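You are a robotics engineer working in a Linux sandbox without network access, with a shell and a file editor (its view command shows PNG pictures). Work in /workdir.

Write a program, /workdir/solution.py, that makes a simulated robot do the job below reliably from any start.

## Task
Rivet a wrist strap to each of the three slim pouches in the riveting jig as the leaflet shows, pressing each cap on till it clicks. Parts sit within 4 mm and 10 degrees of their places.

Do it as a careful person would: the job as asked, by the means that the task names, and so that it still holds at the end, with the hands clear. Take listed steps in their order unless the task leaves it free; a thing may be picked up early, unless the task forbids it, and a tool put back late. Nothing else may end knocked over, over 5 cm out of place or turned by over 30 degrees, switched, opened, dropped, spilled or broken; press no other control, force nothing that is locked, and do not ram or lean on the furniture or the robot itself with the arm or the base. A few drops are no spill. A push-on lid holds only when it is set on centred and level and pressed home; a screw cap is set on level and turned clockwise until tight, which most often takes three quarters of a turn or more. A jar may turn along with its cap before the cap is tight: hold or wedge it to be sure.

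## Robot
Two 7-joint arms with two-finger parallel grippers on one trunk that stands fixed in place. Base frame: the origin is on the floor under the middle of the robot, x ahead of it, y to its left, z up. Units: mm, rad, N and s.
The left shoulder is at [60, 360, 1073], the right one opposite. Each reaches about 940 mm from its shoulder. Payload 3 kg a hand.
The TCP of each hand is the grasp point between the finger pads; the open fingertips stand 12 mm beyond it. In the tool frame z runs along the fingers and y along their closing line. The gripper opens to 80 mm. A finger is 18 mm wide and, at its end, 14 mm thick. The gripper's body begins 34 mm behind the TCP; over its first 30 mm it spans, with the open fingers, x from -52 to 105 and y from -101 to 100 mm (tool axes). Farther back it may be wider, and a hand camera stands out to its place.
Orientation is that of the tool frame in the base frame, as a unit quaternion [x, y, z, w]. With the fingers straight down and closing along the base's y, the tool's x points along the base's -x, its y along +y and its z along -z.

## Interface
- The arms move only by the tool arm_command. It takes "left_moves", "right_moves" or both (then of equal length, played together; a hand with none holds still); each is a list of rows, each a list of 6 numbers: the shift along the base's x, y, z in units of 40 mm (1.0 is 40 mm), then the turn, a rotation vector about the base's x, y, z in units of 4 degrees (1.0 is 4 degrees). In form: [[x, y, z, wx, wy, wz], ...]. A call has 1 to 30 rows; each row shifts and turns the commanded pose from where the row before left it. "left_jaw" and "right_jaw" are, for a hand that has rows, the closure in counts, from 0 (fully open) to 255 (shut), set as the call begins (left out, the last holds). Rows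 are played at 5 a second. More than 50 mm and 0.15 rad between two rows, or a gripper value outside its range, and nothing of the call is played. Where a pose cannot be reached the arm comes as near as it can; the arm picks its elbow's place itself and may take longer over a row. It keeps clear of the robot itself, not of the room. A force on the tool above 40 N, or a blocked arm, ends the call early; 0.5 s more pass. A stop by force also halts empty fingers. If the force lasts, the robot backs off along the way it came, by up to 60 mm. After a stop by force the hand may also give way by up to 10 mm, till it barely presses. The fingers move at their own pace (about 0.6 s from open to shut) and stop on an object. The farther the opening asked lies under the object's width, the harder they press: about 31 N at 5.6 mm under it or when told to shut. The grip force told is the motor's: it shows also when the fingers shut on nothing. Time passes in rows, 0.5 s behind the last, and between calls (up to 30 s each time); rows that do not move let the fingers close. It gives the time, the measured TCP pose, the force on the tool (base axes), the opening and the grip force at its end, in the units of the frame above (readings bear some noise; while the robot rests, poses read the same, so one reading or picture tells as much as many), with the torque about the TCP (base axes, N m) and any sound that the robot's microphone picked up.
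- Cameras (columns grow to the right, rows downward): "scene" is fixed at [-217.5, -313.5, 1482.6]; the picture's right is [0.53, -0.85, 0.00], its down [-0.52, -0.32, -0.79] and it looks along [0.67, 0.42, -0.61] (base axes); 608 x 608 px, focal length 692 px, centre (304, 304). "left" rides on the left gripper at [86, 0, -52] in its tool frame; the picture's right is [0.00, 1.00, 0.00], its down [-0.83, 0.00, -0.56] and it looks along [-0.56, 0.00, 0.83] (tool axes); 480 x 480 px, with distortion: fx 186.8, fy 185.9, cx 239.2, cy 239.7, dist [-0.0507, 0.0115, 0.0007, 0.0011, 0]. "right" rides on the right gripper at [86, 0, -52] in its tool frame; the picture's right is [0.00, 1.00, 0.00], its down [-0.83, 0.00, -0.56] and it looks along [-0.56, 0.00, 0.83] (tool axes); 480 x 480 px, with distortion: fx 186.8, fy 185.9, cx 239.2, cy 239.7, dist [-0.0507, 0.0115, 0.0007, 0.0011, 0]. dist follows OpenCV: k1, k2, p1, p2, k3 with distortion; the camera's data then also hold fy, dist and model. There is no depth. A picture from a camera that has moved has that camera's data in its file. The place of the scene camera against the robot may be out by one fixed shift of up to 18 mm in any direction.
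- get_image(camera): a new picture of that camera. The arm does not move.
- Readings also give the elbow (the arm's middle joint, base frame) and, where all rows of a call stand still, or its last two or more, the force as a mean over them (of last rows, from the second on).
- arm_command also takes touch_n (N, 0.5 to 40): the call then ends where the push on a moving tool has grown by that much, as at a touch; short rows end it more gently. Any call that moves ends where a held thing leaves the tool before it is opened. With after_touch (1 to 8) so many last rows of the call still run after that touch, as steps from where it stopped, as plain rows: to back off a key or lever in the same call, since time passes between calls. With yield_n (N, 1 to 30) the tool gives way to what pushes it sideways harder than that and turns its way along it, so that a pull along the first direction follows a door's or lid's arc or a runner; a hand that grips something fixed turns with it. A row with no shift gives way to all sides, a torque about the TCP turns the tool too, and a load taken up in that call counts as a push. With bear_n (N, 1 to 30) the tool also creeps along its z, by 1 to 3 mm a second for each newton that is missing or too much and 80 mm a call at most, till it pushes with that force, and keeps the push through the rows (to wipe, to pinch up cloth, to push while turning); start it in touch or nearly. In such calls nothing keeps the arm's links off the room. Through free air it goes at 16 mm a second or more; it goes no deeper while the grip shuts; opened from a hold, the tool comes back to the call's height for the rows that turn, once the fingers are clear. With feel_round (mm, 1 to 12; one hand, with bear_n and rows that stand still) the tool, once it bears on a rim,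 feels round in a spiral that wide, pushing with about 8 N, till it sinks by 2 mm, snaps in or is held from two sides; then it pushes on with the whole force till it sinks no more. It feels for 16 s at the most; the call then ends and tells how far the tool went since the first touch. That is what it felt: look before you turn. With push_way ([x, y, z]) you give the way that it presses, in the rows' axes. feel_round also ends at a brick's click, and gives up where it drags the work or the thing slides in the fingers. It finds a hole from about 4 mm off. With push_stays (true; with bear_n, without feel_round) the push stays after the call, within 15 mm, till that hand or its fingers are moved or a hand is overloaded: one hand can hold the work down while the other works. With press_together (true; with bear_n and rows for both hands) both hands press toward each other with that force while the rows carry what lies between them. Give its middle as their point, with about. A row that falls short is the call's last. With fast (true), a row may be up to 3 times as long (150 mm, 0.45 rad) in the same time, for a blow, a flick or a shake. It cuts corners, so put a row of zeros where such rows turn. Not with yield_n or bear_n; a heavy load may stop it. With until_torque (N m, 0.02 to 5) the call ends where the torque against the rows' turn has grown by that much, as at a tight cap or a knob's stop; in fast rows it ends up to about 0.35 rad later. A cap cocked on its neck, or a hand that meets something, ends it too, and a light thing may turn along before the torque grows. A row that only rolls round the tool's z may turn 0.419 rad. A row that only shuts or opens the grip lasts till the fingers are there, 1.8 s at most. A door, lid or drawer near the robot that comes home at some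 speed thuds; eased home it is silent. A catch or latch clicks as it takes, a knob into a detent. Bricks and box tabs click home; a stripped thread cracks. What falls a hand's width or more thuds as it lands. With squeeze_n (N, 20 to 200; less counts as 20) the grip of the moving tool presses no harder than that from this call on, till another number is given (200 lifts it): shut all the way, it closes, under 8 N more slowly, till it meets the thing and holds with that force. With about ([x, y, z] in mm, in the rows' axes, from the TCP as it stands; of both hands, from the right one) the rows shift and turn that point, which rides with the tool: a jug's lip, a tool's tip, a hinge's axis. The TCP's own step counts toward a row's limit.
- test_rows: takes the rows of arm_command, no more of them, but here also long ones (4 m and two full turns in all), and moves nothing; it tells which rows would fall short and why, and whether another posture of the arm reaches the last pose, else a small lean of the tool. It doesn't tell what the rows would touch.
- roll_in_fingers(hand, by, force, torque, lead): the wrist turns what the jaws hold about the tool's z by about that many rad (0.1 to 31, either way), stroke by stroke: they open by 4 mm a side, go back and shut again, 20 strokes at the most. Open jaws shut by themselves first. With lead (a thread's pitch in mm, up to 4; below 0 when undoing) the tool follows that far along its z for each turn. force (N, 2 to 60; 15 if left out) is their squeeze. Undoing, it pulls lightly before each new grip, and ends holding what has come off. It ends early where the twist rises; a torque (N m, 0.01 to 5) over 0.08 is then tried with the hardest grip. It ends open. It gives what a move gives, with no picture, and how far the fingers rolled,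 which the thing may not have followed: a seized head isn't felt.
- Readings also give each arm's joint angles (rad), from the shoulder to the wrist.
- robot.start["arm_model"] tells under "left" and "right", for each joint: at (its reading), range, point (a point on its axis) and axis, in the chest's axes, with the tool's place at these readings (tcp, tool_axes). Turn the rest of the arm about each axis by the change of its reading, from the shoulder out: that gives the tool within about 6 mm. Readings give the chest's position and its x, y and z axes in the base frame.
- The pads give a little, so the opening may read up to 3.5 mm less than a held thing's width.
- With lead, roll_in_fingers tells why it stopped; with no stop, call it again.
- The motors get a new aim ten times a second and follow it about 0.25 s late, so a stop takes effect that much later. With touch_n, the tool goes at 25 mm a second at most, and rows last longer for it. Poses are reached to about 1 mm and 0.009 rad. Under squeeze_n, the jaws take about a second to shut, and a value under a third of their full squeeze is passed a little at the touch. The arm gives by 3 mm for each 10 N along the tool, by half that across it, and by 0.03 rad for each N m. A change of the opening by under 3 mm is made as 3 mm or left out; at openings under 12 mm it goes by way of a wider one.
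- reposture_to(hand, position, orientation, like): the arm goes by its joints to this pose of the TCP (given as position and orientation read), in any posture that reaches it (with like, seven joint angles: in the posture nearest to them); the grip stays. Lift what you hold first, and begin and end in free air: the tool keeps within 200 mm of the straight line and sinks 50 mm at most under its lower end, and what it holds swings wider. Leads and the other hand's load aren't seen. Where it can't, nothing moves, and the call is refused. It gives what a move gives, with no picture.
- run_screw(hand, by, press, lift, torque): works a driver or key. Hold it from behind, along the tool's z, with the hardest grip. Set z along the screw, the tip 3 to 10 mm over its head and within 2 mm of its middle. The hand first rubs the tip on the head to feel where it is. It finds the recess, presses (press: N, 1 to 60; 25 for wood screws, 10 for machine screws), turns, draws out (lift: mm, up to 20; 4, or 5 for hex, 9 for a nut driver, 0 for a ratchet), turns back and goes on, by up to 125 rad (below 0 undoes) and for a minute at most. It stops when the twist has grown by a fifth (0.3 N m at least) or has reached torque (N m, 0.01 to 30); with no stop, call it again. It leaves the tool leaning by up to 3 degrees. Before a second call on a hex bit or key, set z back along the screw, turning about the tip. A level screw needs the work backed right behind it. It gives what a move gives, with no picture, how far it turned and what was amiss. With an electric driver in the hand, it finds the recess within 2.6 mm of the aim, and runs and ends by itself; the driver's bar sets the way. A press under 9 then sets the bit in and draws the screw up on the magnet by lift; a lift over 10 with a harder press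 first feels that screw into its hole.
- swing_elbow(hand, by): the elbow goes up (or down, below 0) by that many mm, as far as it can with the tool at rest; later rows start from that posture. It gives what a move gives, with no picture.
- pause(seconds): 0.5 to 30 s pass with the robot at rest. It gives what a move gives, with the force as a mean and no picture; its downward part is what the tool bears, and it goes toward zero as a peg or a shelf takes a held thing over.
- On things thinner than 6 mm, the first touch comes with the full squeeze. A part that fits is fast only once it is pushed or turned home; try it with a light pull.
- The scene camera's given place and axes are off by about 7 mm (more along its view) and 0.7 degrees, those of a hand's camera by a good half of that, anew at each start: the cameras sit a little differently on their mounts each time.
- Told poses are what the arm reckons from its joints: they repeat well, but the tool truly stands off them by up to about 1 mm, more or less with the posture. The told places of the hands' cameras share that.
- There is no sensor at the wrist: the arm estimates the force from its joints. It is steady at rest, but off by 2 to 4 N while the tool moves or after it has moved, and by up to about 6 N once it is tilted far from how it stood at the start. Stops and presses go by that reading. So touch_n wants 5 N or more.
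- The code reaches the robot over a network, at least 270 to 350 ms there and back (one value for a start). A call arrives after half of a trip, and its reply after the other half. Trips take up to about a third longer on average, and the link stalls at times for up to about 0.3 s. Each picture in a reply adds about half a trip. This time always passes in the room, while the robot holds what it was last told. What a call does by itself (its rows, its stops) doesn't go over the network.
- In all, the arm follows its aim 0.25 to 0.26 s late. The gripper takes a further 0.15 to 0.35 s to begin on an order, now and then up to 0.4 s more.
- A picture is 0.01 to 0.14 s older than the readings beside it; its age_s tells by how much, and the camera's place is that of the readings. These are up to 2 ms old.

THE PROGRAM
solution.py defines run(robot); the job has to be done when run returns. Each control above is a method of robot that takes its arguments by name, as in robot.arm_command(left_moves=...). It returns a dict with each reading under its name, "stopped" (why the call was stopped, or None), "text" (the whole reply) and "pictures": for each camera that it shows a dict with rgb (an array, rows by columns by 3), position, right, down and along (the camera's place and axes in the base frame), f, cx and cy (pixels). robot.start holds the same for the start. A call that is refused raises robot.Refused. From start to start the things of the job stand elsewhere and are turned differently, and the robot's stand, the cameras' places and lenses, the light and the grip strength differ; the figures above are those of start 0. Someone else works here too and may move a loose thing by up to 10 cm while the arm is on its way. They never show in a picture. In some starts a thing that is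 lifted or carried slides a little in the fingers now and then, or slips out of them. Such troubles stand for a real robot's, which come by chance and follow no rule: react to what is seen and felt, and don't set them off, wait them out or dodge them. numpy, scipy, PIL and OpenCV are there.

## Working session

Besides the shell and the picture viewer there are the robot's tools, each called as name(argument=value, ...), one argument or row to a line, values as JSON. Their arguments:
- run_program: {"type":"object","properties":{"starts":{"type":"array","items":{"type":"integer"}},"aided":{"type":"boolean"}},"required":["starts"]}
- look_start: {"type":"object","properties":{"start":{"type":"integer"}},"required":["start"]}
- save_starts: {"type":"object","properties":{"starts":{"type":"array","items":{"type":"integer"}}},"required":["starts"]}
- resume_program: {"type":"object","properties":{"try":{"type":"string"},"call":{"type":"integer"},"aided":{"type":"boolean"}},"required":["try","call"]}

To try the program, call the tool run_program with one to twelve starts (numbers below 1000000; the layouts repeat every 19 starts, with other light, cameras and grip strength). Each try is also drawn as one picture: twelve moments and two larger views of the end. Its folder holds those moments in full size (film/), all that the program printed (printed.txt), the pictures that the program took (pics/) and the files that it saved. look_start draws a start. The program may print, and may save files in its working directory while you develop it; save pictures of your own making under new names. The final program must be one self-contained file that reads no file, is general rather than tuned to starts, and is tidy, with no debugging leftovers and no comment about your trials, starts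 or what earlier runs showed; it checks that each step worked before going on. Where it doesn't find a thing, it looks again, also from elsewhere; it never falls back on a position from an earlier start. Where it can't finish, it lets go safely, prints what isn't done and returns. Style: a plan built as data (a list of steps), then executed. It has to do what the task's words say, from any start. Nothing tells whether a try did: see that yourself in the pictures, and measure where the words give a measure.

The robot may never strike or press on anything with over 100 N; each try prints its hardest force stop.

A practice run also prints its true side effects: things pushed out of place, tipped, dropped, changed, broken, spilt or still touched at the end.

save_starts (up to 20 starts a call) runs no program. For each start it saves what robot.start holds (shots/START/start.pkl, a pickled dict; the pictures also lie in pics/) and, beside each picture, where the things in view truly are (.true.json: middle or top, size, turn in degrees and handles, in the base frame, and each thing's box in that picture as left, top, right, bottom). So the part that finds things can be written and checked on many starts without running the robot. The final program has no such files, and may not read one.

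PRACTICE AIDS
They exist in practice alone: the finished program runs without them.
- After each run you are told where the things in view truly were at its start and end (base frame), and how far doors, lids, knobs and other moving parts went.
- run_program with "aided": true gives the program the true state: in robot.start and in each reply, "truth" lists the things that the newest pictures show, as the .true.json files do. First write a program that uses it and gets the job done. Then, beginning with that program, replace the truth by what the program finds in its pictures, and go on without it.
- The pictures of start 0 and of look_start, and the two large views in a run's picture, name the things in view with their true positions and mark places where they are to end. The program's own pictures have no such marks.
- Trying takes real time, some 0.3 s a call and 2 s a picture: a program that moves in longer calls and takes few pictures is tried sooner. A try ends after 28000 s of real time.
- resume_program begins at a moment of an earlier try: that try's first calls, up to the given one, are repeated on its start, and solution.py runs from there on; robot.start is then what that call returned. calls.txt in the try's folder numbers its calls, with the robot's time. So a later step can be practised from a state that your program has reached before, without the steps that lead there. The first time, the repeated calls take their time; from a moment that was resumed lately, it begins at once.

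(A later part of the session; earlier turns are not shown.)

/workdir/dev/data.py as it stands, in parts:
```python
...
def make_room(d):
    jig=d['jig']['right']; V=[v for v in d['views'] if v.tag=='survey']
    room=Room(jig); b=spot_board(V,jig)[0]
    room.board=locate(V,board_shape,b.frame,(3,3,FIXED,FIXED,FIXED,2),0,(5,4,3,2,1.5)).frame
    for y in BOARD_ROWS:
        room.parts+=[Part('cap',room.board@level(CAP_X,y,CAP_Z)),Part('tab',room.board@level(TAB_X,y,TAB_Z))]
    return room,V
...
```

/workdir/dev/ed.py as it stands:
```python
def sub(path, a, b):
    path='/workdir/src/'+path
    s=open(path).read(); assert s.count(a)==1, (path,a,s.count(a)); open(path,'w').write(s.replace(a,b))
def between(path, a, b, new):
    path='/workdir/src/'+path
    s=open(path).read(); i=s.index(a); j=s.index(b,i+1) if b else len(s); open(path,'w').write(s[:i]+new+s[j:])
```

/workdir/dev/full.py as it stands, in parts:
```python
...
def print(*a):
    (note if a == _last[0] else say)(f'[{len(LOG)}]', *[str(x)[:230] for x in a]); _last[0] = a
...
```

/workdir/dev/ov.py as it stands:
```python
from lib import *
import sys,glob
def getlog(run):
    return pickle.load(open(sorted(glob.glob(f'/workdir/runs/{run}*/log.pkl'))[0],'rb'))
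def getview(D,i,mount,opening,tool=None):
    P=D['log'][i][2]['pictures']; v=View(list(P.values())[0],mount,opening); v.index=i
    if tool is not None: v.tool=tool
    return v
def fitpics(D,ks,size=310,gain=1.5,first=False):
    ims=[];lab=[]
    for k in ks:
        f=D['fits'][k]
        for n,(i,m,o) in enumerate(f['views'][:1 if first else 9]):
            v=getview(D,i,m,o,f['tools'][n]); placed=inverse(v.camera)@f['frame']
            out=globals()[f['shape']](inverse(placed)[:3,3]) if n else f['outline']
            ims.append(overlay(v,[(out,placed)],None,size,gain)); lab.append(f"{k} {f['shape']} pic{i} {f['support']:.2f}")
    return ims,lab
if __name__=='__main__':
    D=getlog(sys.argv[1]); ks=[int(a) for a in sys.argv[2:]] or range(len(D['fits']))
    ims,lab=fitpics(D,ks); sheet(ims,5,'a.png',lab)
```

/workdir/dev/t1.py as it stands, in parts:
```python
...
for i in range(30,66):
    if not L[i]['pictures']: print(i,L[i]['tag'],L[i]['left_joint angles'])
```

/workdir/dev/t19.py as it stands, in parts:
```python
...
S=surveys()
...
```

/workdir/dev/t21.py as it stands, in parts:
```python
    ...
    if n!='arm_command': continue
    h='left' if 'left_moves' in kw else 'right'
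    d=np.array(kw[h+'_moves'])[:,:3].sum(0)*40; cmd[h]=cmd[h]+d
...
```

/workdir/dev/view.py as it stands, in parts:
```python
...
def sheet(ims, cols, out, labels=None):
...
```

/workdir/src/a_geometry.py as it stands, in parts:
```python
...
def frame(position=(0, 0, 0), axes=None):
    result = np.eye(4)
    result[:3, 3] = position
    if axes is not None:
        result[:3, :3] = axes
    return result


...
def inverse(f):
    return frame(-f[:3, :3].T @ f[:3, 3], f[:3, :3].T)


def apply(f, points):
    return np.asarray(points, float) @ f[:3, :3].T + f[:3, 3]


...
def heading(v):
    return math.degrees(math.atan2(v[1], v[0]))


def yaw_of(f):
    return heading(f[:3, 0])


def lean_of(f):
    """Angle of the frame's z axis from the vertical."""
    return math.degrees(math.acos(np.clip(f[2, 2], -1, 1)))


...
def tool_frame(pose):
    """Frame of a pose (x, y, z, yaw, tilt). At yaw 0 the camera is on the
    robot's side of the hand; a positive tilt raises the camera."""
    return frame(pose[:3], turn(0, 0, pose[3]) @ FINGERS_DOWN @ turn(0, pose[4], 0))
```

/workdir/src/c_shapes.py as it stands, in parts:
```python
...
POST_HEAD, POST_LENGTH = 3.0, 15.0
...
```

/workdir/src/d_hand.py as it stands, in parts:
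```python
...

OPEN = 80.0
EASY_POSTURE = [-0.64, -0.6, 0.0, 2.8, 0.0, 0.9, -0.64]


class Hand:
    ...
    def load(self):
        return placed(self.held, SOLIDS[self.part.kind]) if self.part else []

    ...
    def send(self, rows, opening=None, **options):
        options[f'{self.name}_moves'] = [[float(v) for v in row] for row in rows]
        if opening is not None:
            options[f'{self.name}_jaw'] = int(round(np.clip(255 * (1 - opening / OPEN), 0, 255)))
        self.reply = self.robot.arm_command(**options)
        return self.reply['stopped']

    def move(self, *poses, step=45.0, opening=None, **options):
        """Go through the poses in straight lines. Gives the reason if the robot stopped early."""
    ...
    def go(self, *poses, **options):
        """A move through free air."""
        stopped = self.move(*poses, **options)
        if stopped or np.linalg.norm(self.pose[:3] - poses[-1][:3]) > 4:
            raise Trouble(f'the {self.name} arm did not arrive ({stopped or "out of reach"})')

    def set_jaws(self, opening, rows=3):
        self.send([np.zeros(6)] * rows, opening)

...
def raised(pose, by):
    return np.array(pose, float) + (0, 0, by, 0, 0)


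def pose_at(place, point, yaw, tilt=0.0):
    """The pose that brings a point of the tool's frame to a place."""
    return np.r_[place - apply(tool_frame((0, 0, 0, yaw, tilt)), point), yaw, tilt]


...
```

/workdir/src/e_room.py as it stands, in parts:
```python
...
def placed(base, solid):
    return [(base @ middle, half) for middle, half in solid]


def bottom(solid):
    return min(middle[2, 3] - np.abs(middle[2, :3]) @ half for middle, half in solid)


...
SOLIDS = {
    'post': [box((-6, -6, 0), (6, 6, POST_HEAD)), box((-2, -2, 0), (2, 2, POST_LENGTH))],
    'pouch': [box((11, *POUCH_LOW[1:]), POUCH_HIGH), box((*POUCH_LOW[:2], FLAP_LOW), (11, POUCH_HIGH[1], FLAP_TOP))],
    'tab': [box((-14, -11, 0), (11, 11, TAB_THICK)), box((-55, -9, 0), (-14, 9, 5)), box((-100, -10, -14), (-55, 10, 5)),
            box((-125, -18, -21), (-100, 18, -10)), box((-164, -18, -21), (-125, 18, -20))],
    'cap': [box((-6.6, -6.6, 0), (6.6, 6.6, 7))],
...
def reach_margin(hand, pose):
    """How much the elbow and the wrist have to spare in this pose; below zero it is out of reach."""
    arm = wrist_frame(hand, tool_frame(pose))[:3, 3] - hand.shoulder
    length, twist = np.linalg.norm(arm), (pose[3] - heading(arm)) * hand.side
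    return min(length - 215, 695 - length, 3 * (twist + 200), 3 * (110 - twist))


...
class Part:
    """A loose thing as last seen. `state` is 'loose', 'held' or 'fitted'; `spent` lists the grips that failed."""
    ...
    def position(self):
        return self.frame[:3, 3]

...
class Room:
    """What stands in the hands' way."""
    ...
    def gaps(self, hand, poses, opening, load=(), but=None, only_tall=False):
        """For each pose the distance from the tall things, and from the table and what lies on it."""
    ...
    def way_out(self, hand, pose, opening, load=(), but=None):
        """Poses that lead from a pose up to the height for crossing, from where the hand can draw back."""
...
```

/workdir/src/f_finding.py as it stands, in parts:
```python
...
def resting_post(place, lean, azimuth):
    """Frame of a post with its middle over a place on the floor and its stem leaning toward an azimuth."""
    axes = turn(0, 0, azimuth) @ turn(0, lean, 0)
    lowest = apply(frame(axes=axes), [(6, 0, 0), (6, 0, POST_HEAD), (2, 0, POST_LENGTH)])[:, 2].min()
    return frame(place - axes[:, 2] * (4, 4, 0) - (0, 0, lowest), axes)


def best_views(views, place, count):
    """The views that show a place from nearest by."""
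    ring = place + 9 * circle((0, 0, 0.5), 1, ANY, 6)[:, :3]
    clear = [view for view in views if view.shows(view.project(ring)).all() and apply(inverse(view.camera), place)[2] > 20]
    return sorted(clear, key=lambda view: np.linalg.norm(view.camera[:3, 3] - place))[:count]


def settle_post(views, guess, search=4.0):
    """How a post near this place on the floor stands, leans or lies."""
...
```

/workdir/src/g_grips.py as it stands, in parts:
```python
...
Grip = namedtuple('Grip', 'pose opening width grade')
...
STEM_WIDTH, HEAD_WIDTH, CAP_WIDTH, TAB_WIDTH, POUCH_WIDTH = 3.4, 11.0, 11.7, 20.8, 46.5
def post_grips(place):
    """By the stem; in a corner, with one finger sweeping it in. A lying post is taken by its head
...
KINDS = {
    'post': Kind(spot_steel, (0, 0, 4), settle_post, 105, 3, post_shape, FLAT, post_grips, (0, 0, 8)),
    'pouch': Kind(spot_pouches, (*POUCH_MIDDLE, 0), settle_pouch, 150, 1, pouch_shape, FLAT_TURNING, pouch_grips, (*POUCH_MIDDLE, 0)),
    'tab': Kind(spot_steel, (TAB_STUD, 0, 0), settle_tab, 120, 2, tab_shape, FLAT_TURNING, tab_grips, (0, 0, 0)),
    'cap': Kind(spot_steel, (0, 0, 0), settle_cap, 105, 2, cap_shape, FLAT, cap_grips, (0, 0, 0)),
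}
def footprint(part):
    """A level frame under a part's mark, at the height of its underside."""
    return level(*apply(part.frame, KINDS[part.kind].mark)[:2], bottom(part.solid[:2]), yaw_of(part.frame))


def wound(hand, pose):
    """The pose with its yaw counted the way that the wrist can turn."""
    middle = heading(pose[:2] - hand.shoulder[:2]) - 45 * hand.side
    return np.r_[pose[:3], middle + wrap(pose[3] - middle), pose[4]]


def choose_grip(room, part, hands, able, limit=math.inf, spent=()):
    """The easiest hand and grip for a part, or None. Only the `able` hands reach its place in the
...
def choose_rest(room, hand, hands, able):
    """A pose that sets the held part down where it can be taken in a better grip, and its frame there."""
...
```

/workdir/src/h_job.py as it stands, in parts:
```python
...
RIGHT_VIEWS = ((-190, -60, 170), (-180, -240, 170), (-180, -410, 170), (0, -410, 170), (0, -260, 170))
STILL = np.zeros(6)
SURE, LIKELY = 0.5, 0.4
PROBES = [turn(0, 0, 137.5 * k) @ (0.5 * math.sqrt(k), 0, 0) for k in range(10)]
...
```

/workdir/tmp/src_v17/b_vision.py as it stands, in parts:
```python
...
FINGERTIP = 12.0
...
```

```bash
cd /workdir && cat > dev/tr.py <<'E'
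import pickle,numpy as np,sys,glob
np.set_printoptions(precision=1,suppress=True,linewidth=200)
L=pickle.load(open(glob.glob('/workdir/runs/'+sys.argv[1]+'*')[0]+'/log.pkl','rb'))
log=L['log']; seen=[]
for i,e in enumerate(log):
    for t in e[2].get('truth') or []:
        if sys.argv[2] in t['name'] and 'size' in t:
            v=np.array(t['centre'])
            key=(t['name'],v,t.get('yaw'),t.get('tilt'))
            if all(k[0]!=t['name'] or np.linalg.norm(v-k[1])>1.5 or abs((k[3] or 0)-(key[3] or 0))>5 for k in seen) and v[2]<790:
                print(i,t['name'],v,'yaw',t.get('yaw'),'tilt',t.get('tilt')); seen.append(key)
E
python dev/tr.py 022_start53 post | head -30; grep -n 'fit' runs/022_start53/notes.txt | sed -n 10,32p | cut -c1-200
```

```text
0 rivet post [415.  -9. 749.] yaw 69.0 tilt 40
0 rivet post [ 556. -151.  747.] yaw -87.0 tilt 0
0 rivet post [ 605. -122.  747.] yaw -2.0 tilt 0
49 rivet post [ 663. -136.  747.] yaw 40.0 tilt 0
69 rivet post [ 556. -152.  787.] yaw -84.0 tilt 0
70 rivet post [ 519. -224.  787.] yaw -80.0 tilt 0
71 rivet post [ 520. -225.  772.] yaw -80.0 tilt 0
72 rivet post [ 519. -225.  747.] yaw -80.0 tilt 0
88 rivet post [419. 260. 788.] yaw -80.0 tilt 0
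90 rivet post [421. 261. 767.] yaw -80.0 tilt 0
91 rivet post [420. 260. 764.] yaw -78.0 tilt 1
100 rivet post [ 660. -168.  747.] yaw 42.0 tilt 0
101 rivet post [ 660. -167.  786.] yaw 42.0 tilt 0
102 rivet post [ 641. -170.  787.] yaw 40.0 tilt 0
103 rivet post [ 526. -186.  787.] yaw 31.0 tilt 0
104 rivet post [ 526. -186.  770.] yaw 31.0 tilt 0
105 rivet post [ 526. -187.  747.] yaw 31.0 tilt 0
120 rivet post [420. 164. 787.] yaw 31.0 tilt 0
122 rivet post [420. 165. 768.] yaw 31.0 tilt 0
123 rivet post [420. 165. 764.] yaw 31.0 tilt 1
241 rivet post [421. 164. 763.] yaw 25.0 tilt 3
27:  fit9 pouch_shape pics [20] at [633.75 466.37 740.  ] yaw 170.9 lean 0.0 moved [-1.13  0.1   0.  ] support 0.78
28:  fit10 flap_shape pics [20] at [506.27 464.6  740.  ] yaw -9.2 lean 0.0 moved [ 0.01 -0.03 -0.  ] support 0.55
29:  fit11 flap_shape pics [20] at [633.79 466.41 740.  ] yaw 170.7 lean 0.0 moved [0.04 0.04 0.  ] support 0.83
46:  fit12 board_shape pics [31, 34, 36, 38, 40] at [ 412.85 -104.45  740.  ] yaw -12.1 lean 0.0 moved [-1.11  0.26 -0.  ] support 0.69
47:  fit13 post_shape pics [40, 38, 34] at [ 604.11 -121.53  740.  ] yaw 0.0 lean 0.0 moved [-0.43 -0.25 -0.  ] support 0.67
48:  fit14 post_shape pics [40, 38, 34] at [ 600.07 -121.51  741.68] yaw 0.1 lean 48.0 moved [ 2.1  -0.23 -2.18] support 0.53
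49:  fit15 post_shape pics [40, 38, 34] at [ 599.61 -120.46  741.92] yaw -21.2 lean 51.3 moved [ 1.49 -1.06 -1.94] support 0.53
50:  fit16 post_shape pics [40, 38, 34] at [ 602.15 -120.8   743.29] yaw -159.8 lean 43.2 moved [ 0.2  -0.4  -0.57] support 0.43
51:  fit17 post_shape pics [40, 38, 34] at [ 601.19 -121.02  745.51] yaw -180.0 lean 108.7 moved [ 2.43  0.26 -1.27] support 0.48
52:  fit18 post_shape pics [40, 38, 34] at [ 601.53 -120.48  744.78] yaw 165.0 lean 108.7 moved [ 2.65  0.83 -1.99] support 0.52
53:  fit19 post_shape pics [40, 38, 34] at [ 601.32 -122.28  745.26] yaw -165.0 lean 109.0 moved [ 2.43 -0.02 -1.51] support 0.49
54:  fit20 post_shape pics [40, 38, 34] at [ 554.77 -151.2   740.  ] yaw -0.0 lean 0.0 moved [ 0.58  0.32 -0.  ] support 0.68
55:  fit21 post_shape pics [40, 38, 34] at [ 555.75 -151.49  743.56] yaw 140.1 lean 40.4 moved [ 0.59  0.69 -0.3 ] support 0.51
56:  fit22 post_shape pics [40, 38, 34] at [ 555.98 -151.24  743.23] yaw 159.9 lean 48.9 moved [ 1.38  0.16 -0.63] support 0.53
57:  fit23 post_shape pics [40, 38, 34] at [ 547.53 -149.4   743.27] yaw -20.5 lean 47.5 moved [ 0.76 -0.76 -0.59] support 0.55
58:  fit24 post_shape pics [40, 38, 34] at [ 551.95 -149.35  745.35] yaw 150.0 lean 109.0 moved [ 1.03  0.28 -1.43] support 0.61
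59:  fit25 post_shape pics [40, 38, 34] at [ 551.46 -149.83  745.66] yaw 165.0 lean 109.0 moved [ 0.93 -0.29 -1.12] support 0.54
60:  fit26 post_shape pics [40, 38, 34] at [ 551.5  -149.98  745.56] yaw -180.0 lean 108.6 moved [ 1.09  0.54 -1.22] support 0.53
61:  fit27 post_shape pics [40, 34, 31] at [416.43 -12.49 740.  ] yaw 0.0 lean 0.0 moved [0.44 0.21 0.  ] support 0.44
62:  fit28 post_shape pics [40, 34, 31] at [415.93 -13.74 743.46] yaw 100.0 lean 40.6 moved [ 0.5   0.49 -0.41] support 0.74
63:  fit29 post_shape pics [40, 34, 31] at [415.98 -13.71 743.5 ] yaw 119.9 lean 40.4 moved [-1.29 -0.79 -0.36] support 0.73
64:  fit30 post_shape pics [40, 34, 31] at [415.28 -13.98 743.22] yaw 80.2 lean 40.0 moved [ 1.74  0.25 -0.64] support 0.64
65:  fit31 post_shape pics [40, 34, 31] at [419.67 -12.47 746.48] yaw -0.0 lean 109.0 moved [-0.1   0.23 -0.3 ] support 0.50
```

```bash
cd /workdir && cat dev/t26.py; cat dev/lib.py | head -40; ls runs/022_start53/pics | sed -n 10,24p
```

```text
from ov import *
D=getlog('020_start40')
F=D['fits']
board=[f for f in F if f['shape']=='board_shape'][0]['frame']
post=[f for f in F if f['shape']=='post_shape' and apart(f['frame'][:3,3],(443.99,-167.68))<0.05][0]['frame']
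room=Room(level(465.3,65.3,740.4)); room.board=board
for y in BOARD_ROWS: room.parts+=[Part('cap',room.board@level(CAP_X,y,CAP_Z)),Part('tab',room.board@level(TAB_X,y,TAB_Z))]
p=Part('post',post); room.parts.append(p)
class FH:
    def __init__(s,name):
        s.name=name; s.side=1 if name=='left' else -1; s.shoulder=np.array([60.,360*s.side,1073]); s.pose=np.array([330,560*s.side,1000,0,0.])
print(apply(inverse(board),apply(post,[(0,0,0),(0,0,15)])),heading(post[:3,2]),lean_of(post),bottom(p.solid))
for h in (FH('left'),FH('right')):
    for g in list(post_grips(post))[:8]:
        pose=wound(h,g.pose); print(h.name,pose.round(),g.grade,round(reach_margin(h,pose)),room.gaps(h,[raised(pose,2)],g.opening,(),p))
ims,lab=fitpics(D,[k for k,f in enumerate(F) if f['frame'] is post]); 
v=getview(D,*[f for f in F if f['frame'] is post][0]['views'][0]); sheet(ims+[Image.fromarray(v.rgb.astype(np.uint8)).resize((310,310))],4,'a.png',lab+[''])
import glob as _g
for _f in sorted(_g.glob('/workdir/src/[a-y]_*.py')):
    exec(compile(open(_f).read(), _f, 'exec'))
import pickle
from view import *
np.set_printoptions(precision=2,suppress=True,linewidth=200)
def overlay(view, items, box=None, s=5, gain=1.5, pad=12):
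    marks=[]
    for k,(outline,placed) in enumerate(items):
        uv,n=trace(view,outline,placed)
        ok=view.shows(uv)
        marks+= [(u,v,[(255,0,0),(0,255,0),(255,255,0),(0,255,255)][k%4] if o else (255,0,255)) for (u,v),o in zip(uv,ok)]
    if box is None:
        a=np.array([m[:2] for m in marks]); c=(a.min(0)+a.max(0))/2; r=int((a.max(0)-a.min(0)).max()/2+pad)
        box=(int(c[0]-r),int(c[1]-r),int(c[0]+r),int(c[1]+r))
        if s>50: s=s/(2*r)
    import view as V
    return V.grid(view.rgb,box,s,gain,0,marks)
grid=lambda *r: np.array(list(itertools.product(*r)),float)
def ray(v,u,w):
    K=np.array([[v.focal[0],0,v.centre[0]],[0,v.focal[1],v.centre[1]],[0,0,1.]])
    n=cv2.undistortPointsIter(np.array([[[u,w]]],float),K,np.array(v.dist),None,None,(3,30,1e-9))[0,0]
    return v.camera[:3,3],unit(v.camera[:3,:3]@np.r_[n,1])
def onplane(v,u,w,axis,val):
    o,d=ray(v,u,w); return o+d*(val-o[axis])/d[axis]
def cross2(a,b):
    (o,d),(p,e)=a,b; t=np.linalg.solve(np.c_[d[:2],-e[:2]],(p-o)[:2]); return (o+d*t[0])[:2]
008_left.png
010_left.json
010_left.png
013_left.json
013_left.png
015_left.json
015_left.png
018_left.json
018_left.png
020_left.json
020_left.png
023_left.json
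023_left.png
025_left.json
025_left.png
```

```bash
cd /workdir && cat dev/t19.py; cat dev/ov.py; cat dev/ed.py; cat dev/data.py | head -60
```

```text
from data import *
import time
S=surveys()
class FH:
    def __init__(s,name):
        s.name=name; s.side=1 if name=='left' else -1; s.shoulder=np.array([60.,360*s.side,1073]); s.pose=np.array([330,560*s.side,1000,0,0.])
L,R=FH('left'),FH('right')
done=set()
for s,d in sorted(S.items(),key=lambda k:k[0]%19):
    if s%19 in done: continue
    done.add(s%19)
    room,V=make_room(d); J=np.r_[room.jig[:3,3],0,0]
    for t in d['seen']:
        c=np.array(t['centre'],float)
        if 'post' in t['name']:
            c[2]=room.table+(9 if c[2]>752 else 0)
            b=apply(inverse(room.board),c); az=yaw_of(room.board)+(0 if b[0]>100 else 90)
            room.parts.append(Part('post',resting_post(c,t['tilt'],az)))
        if 'pouch' in t['name']:
            room.parts.append(Part('pouch',level(c[0],c[1],room.table,wrap(t['yaw']+180))@level(-POUCH_MIDDLE[0],-POUCH_MIDDLE[1],0)))
    able=[[h.name[0] for h in (L,R) if reach_margin(h,np.r_[apply(room.jig,(ANVIL_X+55,y,60)),0,0])>15] for y in ANVIL_YS]
    print(s%19,able)
    for p in room.parts:
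        t0=time.time(); hands=[L,R] if p.position[1]>J[1] else [R,L]
        for k in range(3):
            g=choose_grip(room,p,hands,hands)
            if g is None: print('   NONE',p.kind,p.position-J[:3]); break
            h,g=g; tall,low=room.gaps(h,[g.pose],g.opening,(),p)
            way=room.route(h,g.pose,g.opening,(),p)
            if g.grade or abs(g.pose[3])>100 or (p.kind in('post','cap') and abs(g.pose[3])>25) or tall[0]<15 or k: print('  ',p.kind,(p.position-J[:3]).round(),int(lean_of(p.frame)),h.name[0],(g.pose-J).round(),g.opening,'grade',g.grade,'gaps',tall.round(),low.round(1),'way',len(room.way_out(h,g.pose,g.opening,(),p)),len(way),round(time.time()-t0,1))
            if not g.grade: break
            pose,rest=choose_rest(room,p,h,inverse(tool_frame(g.pose))@p.frame,g,hands,hands)
            print('        rest',(pose-J).round(),round(time.time()-t0,1)); p.frame=rest
        if p.kind in('post','pouch'): p.state='held'
from lib import *
import sys,glob
def getlog(run):
    return pickle.load(open(sorted(glob.glob(f'/workdir/runs/{run}*/log.pkl'))[0],'rb'))
def getview(D,i,mount,opening,tool=None):
    P=D['log'][i][2]['pictures']; v=View(list(P.values())[0],mount,opening); v.index=i
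    if tool is not None: v.tool=tool
    return v
def fitpics(D,ks,size=310,gain=1.5,first=False):
    ims=[];lab=[]
    for k in ks:
        f=D['fits'][k]
        for n,(i,m,o) in enumerate(f['views'][:1 if first else 9]):
            v=getview(D,i,m,o,f['tools'][n]); placed=inverse(v.camera)@f['frame']
            out=globals()[f['shape']](inverse(placed)[:3,3]) if n else f['outline']
            ims.append(overlay(v,[(out,placed)],None,size,gain)); lab.append(f"{k} {f['shape']} pic{i} {f['support']:.2f}")
    return ims,lab
if __name__=='__main__':
    D=getlog(sys.argv[1]); ks=[int(a) for a in sys.argv[2:]] or range(len(D['fits']))
    ims,lab=fitpics(D,ks); sheet(ims,5,'a.png',lab)
def sub(path, a, b):
    path='/workdir/src/'+path
    s=open(path).read(); assert s.count(a)==1, (path,a,s.count(a)); open(path,'w').write(s.replace(a,b))
def between(path, a, b, new):
    path='/workdir/src/'+path
    s=open(path).read(); i=s.index(a); j=s.index(b,i+1) if b else len(s); open(path,'w').write(s[:i]+new+s[j:])
from lib import *
import glob
def surveys():
    out={}
    for d in sorted(glob.glob('/workdir/runs/01[2-4]_*')):
        try: T=pickle.load(open(d+'/tags.pkl','rb'))
        except Exception: continue
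        if not T['tags']: continue
        D=pickle.load(open(d+'/log.pkl','rb'))
        M={t[1]:t for t in T['tags'] if t[0]=='mount'}
        V=[]
        for t in T['tags']:
            if t[0]=='mount': continue
            rep=D['log'][t[2]][2]
            v=View(rep['pictures'][t[1]],M[t[1]][2] if t[1] in M else NOMINAL_MOUNT,t[3]); v.tag=t[0]; v.hand=t[1]; v.truth=rep.get('truth',[]); v.index=t[2]; V.append(v)
        out[int(d.split('start')[-1])]=dict(views=V,jig={h:M[h][3] for h in M},seen=T['seen'],dir=d)
    return out
def make_room(d):
    jig=d['jig']['right']; V=[v for v in d['views'] if v.tag=='survey']
    room=Room(jig); b=spot_board(V,jig)[0]
    room.board=locate(V,board_shape,b.frame,(3,3,FIXED,FIXED,FIXED,2),0,(5,4,3,2,1.5)).frame
    for y in BOARD_ROWS:
        room.parts+=[Part('cap',room.board@level(CAP_X,y,CAP_Z)),Part('tab',room.board@level(TAB_X,y,TAB_Z))]
    return room,V
def fixtures(room):
    solid=placed(room.jig,JIG_SOLID[1:])+placed(room.board,[b for k,b in enumerate(BOARD_SOLID[1:]) if k%3<2])
    for p in room.parts: solid+=placed(p.frame,SOLIDS[p.kind])
    return solid
```

```bash
cd /workdir/dev && cat > t27.py <<'E'
from ov import *
D=getlog('022_start53')
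R=[r for r in D['rooms'] if r['call']==127][0]
room=Room(R['jig']); room.board=R['board']
for k,f,s in R['parts']:
    p=Part(k,f); p.state=s; room.parts.append(p)
p=[p for p in room.parts if p.kind=='post' and p.state=='loose'][0]; post=p.frame
class FH:
    def __init__(s,name):
        s.name=name; s.side=1 if name=='left' else -1; s.shoulder=np.array([60.,360*s.side,1073]); s.pose=np.array([330,560*s.side,1000,0,0.])
print(apply(inverse(room.board),apply(post,[(0,0,0),(0,0,15)])),apply(inverse(room.jig),apply(post,[(0,0,0),(0,0,15)])),heading(post[:3,2]),lean_of(post),bottom(p.solid))
for h in (FH('left'),FH('right')):
    for g in list(post_grips(post))[:8]:
        pose=wound(h,g.pose); print(h.name,pose.round(),g.grade,round(reach_margin(h,pose)),room.gaps(h,[raised(pose,3)],g.opening,(),p))
ks=[k for k,f in enumerate(D['fits']) if np.allclose(f['frame'],post)]
ims,lab=fitpics(D,ks)
v=getview(D,*D['fits'][ks[0]]['views'][0]); sheet(ims+[Image.fromarray(v.rgb.astype(np.uint8)).resize((310,310))],4,'a.png',lab+[''])
E
python t27.py
```

```text
[[-15.76  89.47   2.94]
 [-20.21  98.06  14.4 ]] [[ -49.76 -178.97    2.94]
 [ -52.26 -169.62   14.4 ]] 105.22977296657578 40.18671227171031 738.8136095319561
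left [ 414.   -6.  759. -255.   40.] 1 -43 (array([80.43]), array([-2.55]))
left [415.  -9. 760. -75. -25.] 1 172 (array([80.02]), array([-0.3]))
right [414.  -6. 759. 105.  40.] 1 181 (array([80.43]), array([-2.55]))
right [415.  -9. 760. -75. -25.] 1 -55 (array([80.02]), array([-0.3]))
```

View /workdir/tmp/a.png

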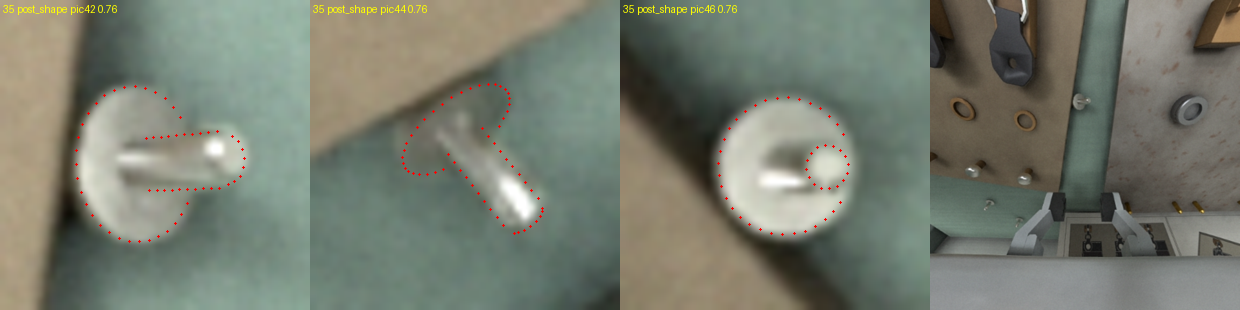

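```bash
cd /workdir/dev && python - <<'E'
from ed import *
between('g_grips.py',"        yield Grip(pose_at(stem, (-4, 0, FINGERTIP + 1), azimuth, min","    else:\n        yield Grip(pose_at(head",'''        for side, tilt in itertools.product((1, -1), (0, 10, 20, 30)):
            above_head = apply(place, (0, 0, POST_HEAD + 1 + abs(lean - tilt) / 10))
            yield Grip(pose_at(above_head, (side * (4 - tilt / 5), 0, FINGERTIP), azimuth + 90 - 90 * side, side * tilt), 22, STEM_WIDTH, 1)
''')
E
python t27.py; cd ..; grep -v '  fit' runs/022_start45/notes.txt | sed -n 10,26p | cut -c1-210; grep -n -B4 -A3 'orce' runs/022_start42/notes.txt | cut -c1-250 | head -30
```

```text
[[-15.76  89.47   2.94]
 [-20.21  98.06  14.4 ]] [[ -49.76 -178.97    2.94]
 [ -52.26 -169.62   14.4 ]] 105.22977296657578 40.18671227171031 738.8136095319561
left [ 414.   -5.  761. -255.    0.] 1 -27 (array([75.49]), array([3.07]))
left [ 414.   -5.  760. -255.   10.] 1 -32 (array([77.44]), array([1.65]))
left [ 414.   -6.  759. -255.   20.] 1 -37 (array([79.21]), array([0.02]))
left [ 414.   -6.  758. -255.   30.] 1 -41 (array([80.74]), array([-1.69]))
left [414.  -5. 761. -75.   0.] 1 218 (array([75.49]), array([3.07]))
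left [414.  -5. 760. -75. -10.] 1 194 (array([77.44]), array([1.65]))
left [414.  -6. 759. -75. -20.] 1 177 (array([79.21]), array([0.02]))
left [414.  -6. 758. -75. -30.] 1 166 (array([80.74]), array([-4.46]))
right [414.  -5. 761. 105.   0.] 1 211 (array([75.49]), array([3.07]))
right [414.  -5. 760. 105.  10.] 1 229 (array([77.44]), array([1.65]))
right [414.  -6. 759. 105.  20.] 1 230 (array([79.21]), array([0.02]))
right [414.  -6. 758. 105.  30.] 1 207 (array([80.74]), array([-1.69]))
right [414.  -5. 761. -75.   0.] 1 -30 (array([75.49]), array([3.07]))
right [414.  -5. 760. -75. -10.] 1 -40 (array([77.44]), array([1.65]))
right [414.  -6. 759. -75. -20.] 1 -51 (array([79.21]), array([0.02]))
right [414.  -6. 758. -75. -30.] 1 -61 (array([80.74]), array([-4.46]))
calibrated left [515.48  66.06 739.93] 0.7623736270715833
== find the pouches (call 12)
  #12 t=23.0 l [492.6, 325.6, 967.5] F [-0.5, 0.3, -2.4] w 80.0 {'left_jaw': 0}  
  #14 t=25.4 l [491.9, 526.0, 967.2] F [0.9, -0.7, 0.1] w 80.0 {'left_jaw': 0}  
  #16 t=29.3 l [573.9, 280.0, 838.2] F [1.5, -1.1, 0.2] w 30.4 {'left_jaw': 159}  
examined pouch [503.2  278.57 739.93] -> [442.93 260.56 739.93] 6 0 0.88
  #18 t=32.8 l [499.1, 497.4, 837.0] F [1.7, 1.6, -0.6] w 30.4 {'left_jaw': 159}  
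[19] find the pouches: the left arm did not arrive (out of reach)
== find the pouches (call 19)
  #19 t=35.4 l [491.3, 328.6, 967.0] F [0.5, -0.7, 0.3] w 80.0 {'left_jaw': 0}  
  #21 t=38.6 l [492.4, 524.2, 967.4] F [0.6, 1.2, 0.6] w 80.0 {'left_jaw': 0}  
  #23 t=42.2 l [497.2, 502.4, 837.7] F [-0.5, -0.3, 0.4] w 29.6 {'left_jaw': 159}  
examined pouch [425.92 501.15 739.93] -> [393.44 554.19 739.93] -69 0 0.8977272727272727
  #25 t=44.6 l [655.4, 517.6, 837.4] F [0.0, -0.5, -0.8] w 29.6 {'left_jaw': 159}  
examined pouch [638.44 518.43 739.93] -> [579.01 539.64 739.93] -29 0 0.9090909090909091
== calibrate the right camera (call 27)
  #27 t=48.0 l [329.5, 559.6, 999.1] F [0.6, 1.0, 1.0] w 29.6   
90-  #56 t=99.8 r [424.1, 161.0, 794.0] F [0.1, -3.3, -0.6] w 3.5   
91-  fit42 anvil_shape pics [57] at [420.46 159.9  759.78] yaw 0.2 lean 0.0 moved [0.6  0.09 0.  ] support 0.90
92-  fit43 head_shape pics [57] at [418.79 159.81 778.93] yaw 0.4 lean 0.2 moved [-0.14 -0.24 -0.  ] support 0.56
93-  #58 t=102.0 r [426.3, 160.8, 776.5] F [0.1, -1.1, 2.0] w 3.5   
94:  #59 t=104.0 r [425.5, 160.2, 772.1] F [-0.6, -0.1, 2.7] w 3.5 {'bear_n': 8, 'feel_round': 3} stopped in row 3 (right hand): the force on the tool passed its limit at 40 N (the readings are from after the stop); the commanded pose is now the me {
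95-height post -2.7 off [-0.29 -0.88] right
96-  #60 t=105.7 r [425.5, 160.1, 772.1] F [-0.3, -0.2, 1.4] w 22.3 {'right_jaw': 185}  
97-  #61 t=107.3 r [425.3, 160.2, 796.8] F [-1.2, -1.0, -1.2] w 22.3   
--
122-  #80 t=149.1 r [549.8, -179.3, 793.2] F [-0.2, 0.4, -0.1] w 3.0   
123-  #81 t=153.0 r [445.7, -151.6, 793.7] F [1.3, -0.9, -0.6] w 3.0   
124-  #82 t=156.4 r [456.7, -124.7, 793.5] F [-0.3, -1.8, -0.5] w 3.0   
125-  #83 t=157.5 r [456.4, -124.0, 778.5] F [0.5, -1.1, 0.5] w 3.0   
126:  #84 t=162.3 r [456.9, -124.7, 752.8] F [0.4, -1.1, 0.1] w 3.0 {'touch_n': 6} stopped in row 20 (right hand): the force on the tool changed by as much as was asked; the commanded pose now lies on the row's line, as far along as  
127-  #85 t=164.1 r [456.8, -124.7, 752.9] F [-0.1, -1.2, -0.4] w 20.0 {'right_jaw': 191}  
128-  #86 t=165.8 r [456.4, -124.3, 778.1] F [-0.1, -0.2, -1.5] w 20.0   
129-  #87 t=167.4 r [456.1, -124.5, 791.6] F [-0.9, -0.5, -0.4] w 30.1 {'right_jaw': 159}  
--
140-examined post [ 467.57 -125.09  740.18] -> [ 470.85 -125.2   746.12] 0 109 0.5761229111902871
141-grip post [ 470.85 -125.2   746.12] right Grip(pose=array([ 467.24, -125.28,  755.08,    1.25,  -28.  ]), opening=24, width=11.0, grade=1)
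142-  #94 t=178.4 r [467.5, -125.2, 795.5] F [-1.3, -0.9, -1.1] w 24.2 {'right_jaw': 178}  
143-  fit57 post_shape pics [95] at [ 470.71 -124.87  746.38] yaw 0.0 lean 109.0 moved [-0.14  0.33  0.26] support 0.69
144:  #96 t=181.9 r [468.1, -125.5, 755.3] F [0.2, -1.6, 0.6] w 24.2 {'touch_n': 8} stopped in row 9 (right hand): the force on the tool changed by as much as was asked; the commanded pose now lies on the row's line, as far along as t 
145-  #97 t=183.9 r [468.1, -125.4, 755.4] F [0.4, -1.6, 0.4] w 10.6 {'right_jaw': 255}  
146-  #98 t=185.4 r [467.8, -125.5, 795.9] F [0.7, 0.0, -1.8] w 10.6   
147-  #99 t=192.4 r [436.4, -124.9, 780.8] F [0.8, -1.8, 0.7] w 10.6   
148:  #100 t=197.3 r [436.2, -125.6, 755.1] F [-0.2, -0.4, 0.3] w 10.6 {'touch_n': 6} stopped in row 20 (right hand): the force on the tool changed by as much as was asked; the commanded pose now lies on the row's line, as far along as  
149-  #101 t=198.9 r [436.2, -125.5, 755.1] F [-0.3, -0.3, 0.5] w 26.5 {'right_jaw': 172}  
150-  #102 t=200.5 r [436.6, -125.8, 780.1] F [-1.3, 0.2, -1.7] w 26.5   
151-  #103 t=202.1 r [436.5, -125.0, 794.6] F [-0.5, 0.3, -1.5] w 30.6 {'right_jaw': 159}  
```

```bash
cd /workdir/dev && python - <<'E'
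from ov import *
D=getlog('022_start45')
for i in (16,18,19,23):
    n,kw,r=D['log'][i]; print(i,len(kw['left_moves']),np.array(kw['left_moves'][-1]).round(2),np.round(r['left_joint angles'],2),r['text'][:300].replace('\n',' | '))
D=getlog('022_start42')
for i,(n,kw,r) in enumerate(D['log']):
    if r.get('stopped') and 'limit' in r['stopped']: print(i,{k:v for k,v in kw.items() if 'moves' not in k},r['text'][:900].replace('\n',' | '))
E
```

```text
16 7 [ 0.3  -0.88 -0.46  0.    0.    0.  ] [ 0.43  0.34 -0.26  2.33  0.18  0.49  0.02] time_s: 29.3 | left_position: [573.9, 280.0, 838.2] | left_orientation: [0.0, 1.0, -0.002, 0.001] | left_force: [1.5, -1.1, 0.2] | left_moment: [0.02, 0.08, 0.15] | left_gripper_width: 30.4 | left_grip_force: 0.0 | left_joint angles: [0.428, 0.339, -0.255, 2.327, 0.185, 0.494, 0.023] | left_elbow: [233.0, 304.0, 13
18 6 [-0.32  0.92 -0.    0.    0.    0.  ] [ 0.09  0.22 -0.36  2.53  0.2   0.41 -0.45] time_s: 32.8 | left_position: [499.1, 497.4, 837.0] | left_orientation: [0.0, 1.0, 0.0, 0.0] | left_force: [1.7, 1.6, -0.6] | left_moment: [-0.33, 0.21, 0.1] | left_gripper_width: 30.4 | left_grip_force: 0.0 | left_joint angles: [0.093, 0.223, -0.365, 2.527, 0.201, 0.412, -0.449] | left_elbow: [207.1, 376.3, 1364.1
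19 5 [-0.03 -0.86  0.65  0.    0.    0.  ] [ 0.3  -0.19 -0.23  2.58 -0.06  0.75  0.12] time_s: 35.4 | left_position: [491.3, 328.6, 967.0] | left_orientation: [0.0, 1.0, -0.001, 0.002] | left_force: [0.5, -0.7, 0.3] | left_moment: [-0.11, -0.09, 0.17] | left_gripper_width: 80.0 | left_grip_force: 0.1 | left_joint angles: [0.304, -0.194, -0.234, 2.581, -0.065, 0.747, 0.12] | left_elbow: [83.0, 372.8, 
23 3 [ 0.04 -0.2  -1.09  0.    0.    0.  ] [ 0.17  0.23 -0.44  2.53  0.24  0.42 -0.49] time_s: 42.2 | left_position: [497.2, 502.4, 837.7] | left_orientation: [0.0, 1.0, 0.001, -0.001] | left_force: [-0.5, -0.3, 0.4] | left_moment: [0.0, -0.1, 0.18] | left_gripper_width: 29.6 | left_grip_force: 0.1 | left_joint angles: [0.168, 0.23, -0.443, 2.527, 0.241, 0.415, -0.487] | left_elbow: [208.9, 370.9, 13
59 {'bear_n': 8, 'feel_round': 3} time_s: 104.0 | left_position: [329.4, 559.7, 999.2] | left_orientation: [0.0, 1.0, 0.001, 0.002] | left_force: [0.2, 0.5, 0.8] | left_mean force: [0.8, 0.96, 0.89] | left_moment: [-0.16, 0.0, -0.04] | left_gripper_width: 79.6 | left_grip_force: 0.0 | left_joint angles: [0.209, -0.846, -0.867, 2.782, -0.695, 1.101, -0.093] | left_elbow: [-124.1, 463.1, 1322.1] | right_position: [425.5, 160.2, 772.1] | right_orientation: [-0.002, 1.0, -0.002, 0.001] | right_force: [-0.6, -0.1, 2.7] | right_mean force: [-1.69, -2.59, 7.6] | right_moment: [0.27, -0.11, -0.04] | right_gripper_width: 3.5 | right_grip_force: 31.2 | right_joint angles: [0.728, 0.738, 0.236, 1.84, -0.288, 0.599, 1.14] | right_elbow: [250.1, -164.9, 1252.8] | right joints allow a turn about the tool's z of: [1.571, -5.236] | the right tool went since the first touch: [-0.8, -0.7, -2.3] | chest position: [0.1, -0.1, 1072.9] | chest axes: [[1.0, 0.0, 0.0], [0.0, 1.0, 0.0], [
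119 {'bear_n': 8, 'feel_round': 3} time_s: 230.4 | left_position: [329.4, 559.8, 999.2] | left_orientation: [0.0, 1.0, 0.001, 0.002] | left_force: [1.6, 0.6, 0.8] | left_mean force: [1.39, 0.46, 1.2] | left_moment: [-0.09, 0.23, -0.03] | left_gripper_width: 79.6 | left_grip_force: 0.1 | left_joint angles: [0.206, -0.843, -0.864, 2.784, -0.693, 1.098, -0.096] | left_elbow: [-123.0, 462.9, 1323.0] | right_position: [426.3, -29.0, 772.0] | right_orientation: [-0.005, 1.0, -0.004, -0.002] | right_force: [0.1, -1.6, 0.4] | right_mean force: [-0.75, -2.44, 3.76] | right_moment: [0.27, 0.23, 0.24] | right_gripper_width: 3.5 | right_grip_force: 31.1 | right_joint angles: [0.353, 0.485, 0.316, 2.363, -0.449, 0.353, 1.049] | right_elbow: [254.0, -260.8, 1316.1] | right joints allow a turn about the tool's z of: [2.094, -5.236] | chest position: [0.2, -0.1, 1072.9] | chest axes: [[1.0, 0.0, -0.0001], [0.0, 1.0, 0.0], [0.0001, 0.0, 1.0]] | stops so far: 2, the hardest at 40 N | 
```

```bash
cd /workdir/dev && python - <<'E'
from ed import *
sub('d_hand.py','''        stopped = self.move(*poses, **options)
        if stopped or np''','''        stopped = self.move(*poses, **options)
        if not stopped and np.linalg.norm(self.pose[:3] - poses[-1][:3]) > 3:
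            stopped = self.send([STILL] * 3)
        if stopped or np''')
sub('d_hand.py',"OPEN = 80.0\n","OPEN = 80.0\nSTILL = np.zeros(6)\n")
sub('h_job.py',"STILL = np.zeros(6)\n","")
sub('d_hand.py',"self.send([np.zeros(6)] * rows, opening)","self.send([STILL] * rows, opening)")
s=open('t19.py').read()
s=s.replace("pose,rest=choose_rest(room,p,h,inverse(tool_frame(g.pose))@p.frame,g,hands,hands)","h.part,h.held,h.grip=p,inverse(tool_frame(g.pose))@p.frame,g; h.held[1,3]-=apply(h.held,KINDS[p.kind].centre)[1]; h.load=placed(h.held,SOLIDS[p.kind]); h.pose=g.pose; pose,rest=choose_rest(room,h,hands,hands); h.pose=np.array([330,560*h.side,1000,0,0.])")
s=s.replace("        if p.kind in('post','pouch'): p.state='held'","        if p.kind in('post','pouch') and g is not None: p.state='held'")
s=s.replace("if g.grade or abs(g.pose[3])>100 or (p.kind in('post','cap') and abs(g.pose[3])>25) or tall[0]<15 or k:","if g.grade or tall[0]<15:")
s=s.replace("            print('        rest',(pose-J).round(),round(time.time()-t0,1)); p.frame=rest","            p.frame=rest")
open('t19.py','w').write(s)
E
time python t19.py 2>&1 | cut -c1-170
```

```text
0 [['l', 'r'], ['l', 'r'], ['l']]
1 [['l', 'r'], ['l', 'r'], ['l']]
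   post [ 184. -364.    0.] 0 r [ 175. -365.   15.    5.  -20.] 20 grade 1 gaps [18.] [0.2] way 2 3 0.4
2 [['l', 'r'], ['l', 'r'], ['l', 'r']]
   post [ -23. -230.    7.] 109 r [ -24. -225.   16.  105.   45.] 24 grade 1 gaps [52.] [1.] way 2 2 0.1
   pouch [ 67. 254.   0.] 0 l [  88.  272.   18. -163.   40.] 68 grade 1 gaps [16.] [2.7] way 2 2 0.1
3 [['l', 'r'], ['l', 'r'], ['l', 'r']]
4 [['l', 'r'], ['l', 'r'], ['l', 'r']]
   post [  74. -244.    7.] 109 r [  88. -243.   13.  185.    0.] 18.0 grade 2 gaps [14.] [1.] way 3 3 0.1
   post [   4. -190.    7.] 108 r [   0. -190.   16.    0.  -28.] 24 grade 1 gaps [94.] [0.9] way 2 3 0.4
5 [['l', 'r'], ['l', 'r'], ['l', 'r']]
   post [  52. -223.    7.] 109 r [  53. -209.   13.   57.    0.] 21.0 grade 2 gaps [19.] [1.] way 2 2 0.0
   post [  42. -193.    7.] 109 r [  39. -193.   16.    0.  -28.] 24 grade 1 gaps [58.] [0.9] way 2 2 0.3
6 [['l', 'r'], ['l', 'r'], ['l']]
   NONE post [ 193.32 -241.18    0.  ]
   pouch [-20. 434.   0.] 0 l [-109.  467.   15.  -27.    0.] 68 grade 1 gaps [238.] [3.] way 2 2 0.1
7 [['l', 'r'], ['l', 'r'], ['l', 'r']]
   post [  76. -207.    0.] 0 r [  69. -207.   16.    0.  -10.] 20 grade 1 gaps [23.] [2.6] way 2 2 0.4
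8 [['l', 'r'], ['l', 'r'], ['l', 'r']]
9 [['l', 'r'], ['l', 'r'], ['l']]
   post [ 194. -254.    0.] 0 r [ 177. -282.   17.  -20.   -5.] 80.0 grade 1 gaps [3.] [3.8] way 4 4 0.5
10 [['l', 'r'], ['l', 'r'], ['l']]
11 [['l', 'r'], ['l', 'r'], ['l', 'r']]
   post [   9. -265.    7.] 109 r [  13. -265.   16.  186.  -28.] 24 grade 1 gaps [21.] [0.9] way 2 2 0.1
   post [  65. -193.    0.] 0 r [  69. -190.   16.   40.    0.] 20 grade 0 gaps [13.] [4.] way 2 2 0.4
12 [['l', 'r'], ['l', 'r'], ['l']]
13 [['l', 'r'], ['l', 'r'], ['l', 'r']]
   pouch [175. 469.   0.] 0 l [119. 467.  15. -10.   0.] 68 grade 1 gaps [62.] [3.] way 2 2 0.1
14 [['l', 'r'], ['l', 'r'], ['l', 'r']]
   post [ 180. -298.    0.] 0 r [ 177. -331.   15.   10.  -20.] 80.0 grade 1 gaps [20.] [0.2] way 2 2 0.5
   pouch [160. 328.   0.] 0 l [ 85. 323.  15.  -4.   0.] 68 grade 1 gaps [31.] [3.] way 2 2 0.1
   pouch [-25. 527.   0.] 0 l [-74. 499.  15.  18.   0.] 68 grade 1 gaps [234.] [3.] way 2 2 0.1
15 [['l', 'r'], ['l', 'r'], ['l', 'r']]
   post [ -52. -178.    4.] 40 r [ -50. -169.   22.   77.    0.] 22 grade 1 gaps [72.] [4.8] way 2 2 0.0
   pouch [168. 300.   0.] 0 l [ 93. 302.  15. -10.   0.] 68 grade 1 gaps [32.] [3.] way 2 2 0.1
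   post [ 139. -288.    0.] 0 r [ 138. -289.   17.   35.   -5.] 20 grade 1 gaps [21.] [4.2] way 2 2 0.4
16 [['l', 'r'], ['l', 'r'], ['l']]
   post [ 159. -383.    0.] 0 r [ 153. -382.   17.   -5.   -5.] 20 grade 1 gaps [21.] [3.8] way 2 2 0.4
17 [['l', 'r'], ['l', 'r'], ['l']]
   NONE post [  49.25 -209.34    6.77]
   pouch [ 22. 214.   0.] 0 l [-54. 221.  15. -14.   0.] 68 grade 1 gaps [124.] [3.] way 2 2 0.1
18 [['l', 'r'], ['l'], ['l']]
   post [ 166. -292.    0.] 0 r [ 140. -272.   16.   40.  -10.] 80.0 grade 1 gaps [13.] [2.6] way 2 2 0.5
real	0m51.226s
user	0m45.378s
sys	0m3.696s
```

```bash
cd /workdir/dev && cat > t28.py <<'E'
exec(open('t19.py').read().split("done=set()")[0])
def build(lay):
    s,d=[(s,d) for s,d in sorted(S.items()) if s%19==lay][0]
    room,V=make_room(d)
    for t in d['seen']:
        c=np.array(t['centre'],float)
        if 'post' in t['name']:
            c[2]=room.table+(9 if c[2]>752 else 0)
            b=apply(inverse(room.board),c); az=yaw_of(room.board)+(0 if b[0]>100 else 90)
            room.parts.append(Part('post',resting_post(c,t['tilt'],az)))
    return room,V,d
if __name__=='__main__':
  for lay,x in ((6,193),(17,49)):
    room,V,d=build(lay); J=np.r_[room.jig[:3,3],0,0]
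    p=[p for p in room.parts if p.kind=='post' and abs(p.position[0]-J[0]-x)<3][0]
    print(lay,J,apply(inverse(room.board),p.position),yaw_of(room.board),[t for t in d['seen'] if 'post' in t['name'] and t['tilt']])
    if lay==17:
        f=settle_post(best_views(V,p.position,3),footprint(p)); print(f.support,lean_of(f.frame),heading(f.frame[:3,2]),heading(p.frame[:3,2]))
    rows=[]
    for h in (L,R):
        for g in post_grips(p.frame):
            pose=wound(h,g.pose); t,l=room.gaps(h,[pose,raised(pose,3)],g.opening,(),p)
            rows.append((min(t.min(),l[1] if l[1]<2.5 else 99),h.name,(pose-J).round(),g.opening,round(reach_margin(h,pose)),t.round(1),l.round(1),pose,h))
    for r in sorted([r for r in rows if r[4]>0],key=lambda r:-r[0])[:5]: print(*r[1:7],room.way_out(r[8],r[7],r[3],(),p) is not None)
E
python t28.py | cut -c1-260
```

```text
6 [515.68 164.18 739.77   0.     0.  ] [169.71  65.25   0.  ] -0.39346635775696887 []
right [ 177. -269.   17.  -20.   -5.] 80.0 103 [3.7 2.7] [3.8 4.5] False
right [ 179. -271.   17.  -15.   -5.] 80.0 102 [1.7 1.1] [3.8 5.1] False
right [ 181. -271.   17.  -20.   -5.] 80.0 99 [-0.6 -0.6] [4.2 6.2] True
right [ 182. -272.   17.  -10.   -5.] 80.0 101 [-0.3 -0.8] [3.8 5.8] False
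right [ 174. -268.   17.  -25.   -5.] 80.0 103 [-1.1 -1.1] [3.8 4.1] True
17 [515.75 166.56 739.35   0.     0.  ] [24.89 96.01  6.77] 0.057936923982871126 [{'name': 'rivet post', 'centre': [565.0, -39.0, 744.0], 'size': [12.0, 12.0, 15.0], 'yaw': 52.0, 'tilt': 109, 'foot_top_z': [735.0, 753.0]}]
0.7631800696142852 108.99427770729774 91.45961236647186 90.05793692398287
left [  49. -195.   13.   60.    0.] 21.0 37 [6.7 7.3] [-4.9 -4.9] True
left [  49. -195.   13. -120.    0.] 21.0 134 [6.7 7.3] [-4.9 -4.9] True
right [  49. -195.   13.   60.    0.] 21.0 167 [6.7 7.3] [-4.9 -4.9] True
left [  49. -195.   13.   70.    0.] 20.0 7 [-6.8 -6.4] [-4.5 -4.5] True
right [  49. -195.   13.   70.    0.] 20.0 167 [-6.8 -6.4] [-4.5 -4.5] True
```

```bash
cd /workdir/dev && cat > t29.py <<'E'
from t28 import *
room,V,d=build(17); J=np.r_[room.jig[:3,3],0,0]
for p in room.parts:
    if p.kind=='post': print(p.position-J[:3],lean_of(p.frame))
p=[p for p in room.parts if p.kind=='post' and abs(p.position[0]-J[0]-49)<3][0]
room.parts=[q for q in room.parts if q.kind!='post' or q is p]
print(choose_grip(room,p,[R,L],[R,L]))
p.frame=settle_post(best_views(V,p.position,3),footprint(p)).frame
print(choose_grip(room,p,[R,L],[R,L]))
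E
python t29.py | cut -c1-260
```

```text
[  49.25 -209.34    6.77] 109.0
[  29.25 -184.56    0.  ] 0.0
[  41.25 -438.56    0.  ] 0.0
(<t28.FH object at 0x7fd9b8339310>, Grip(pose=array([564.99, -28.6 , 752.35,  60.06,   0.  ]), opening=21.0, width=3.4, grade=2))
(<t28.FH object at 0x7fd9b8339310>, Grip(pose=array([565.62, -30.08, 752.29,  61.46,   0.  ]), opening=21.0, width=3.4, grade=2))
```

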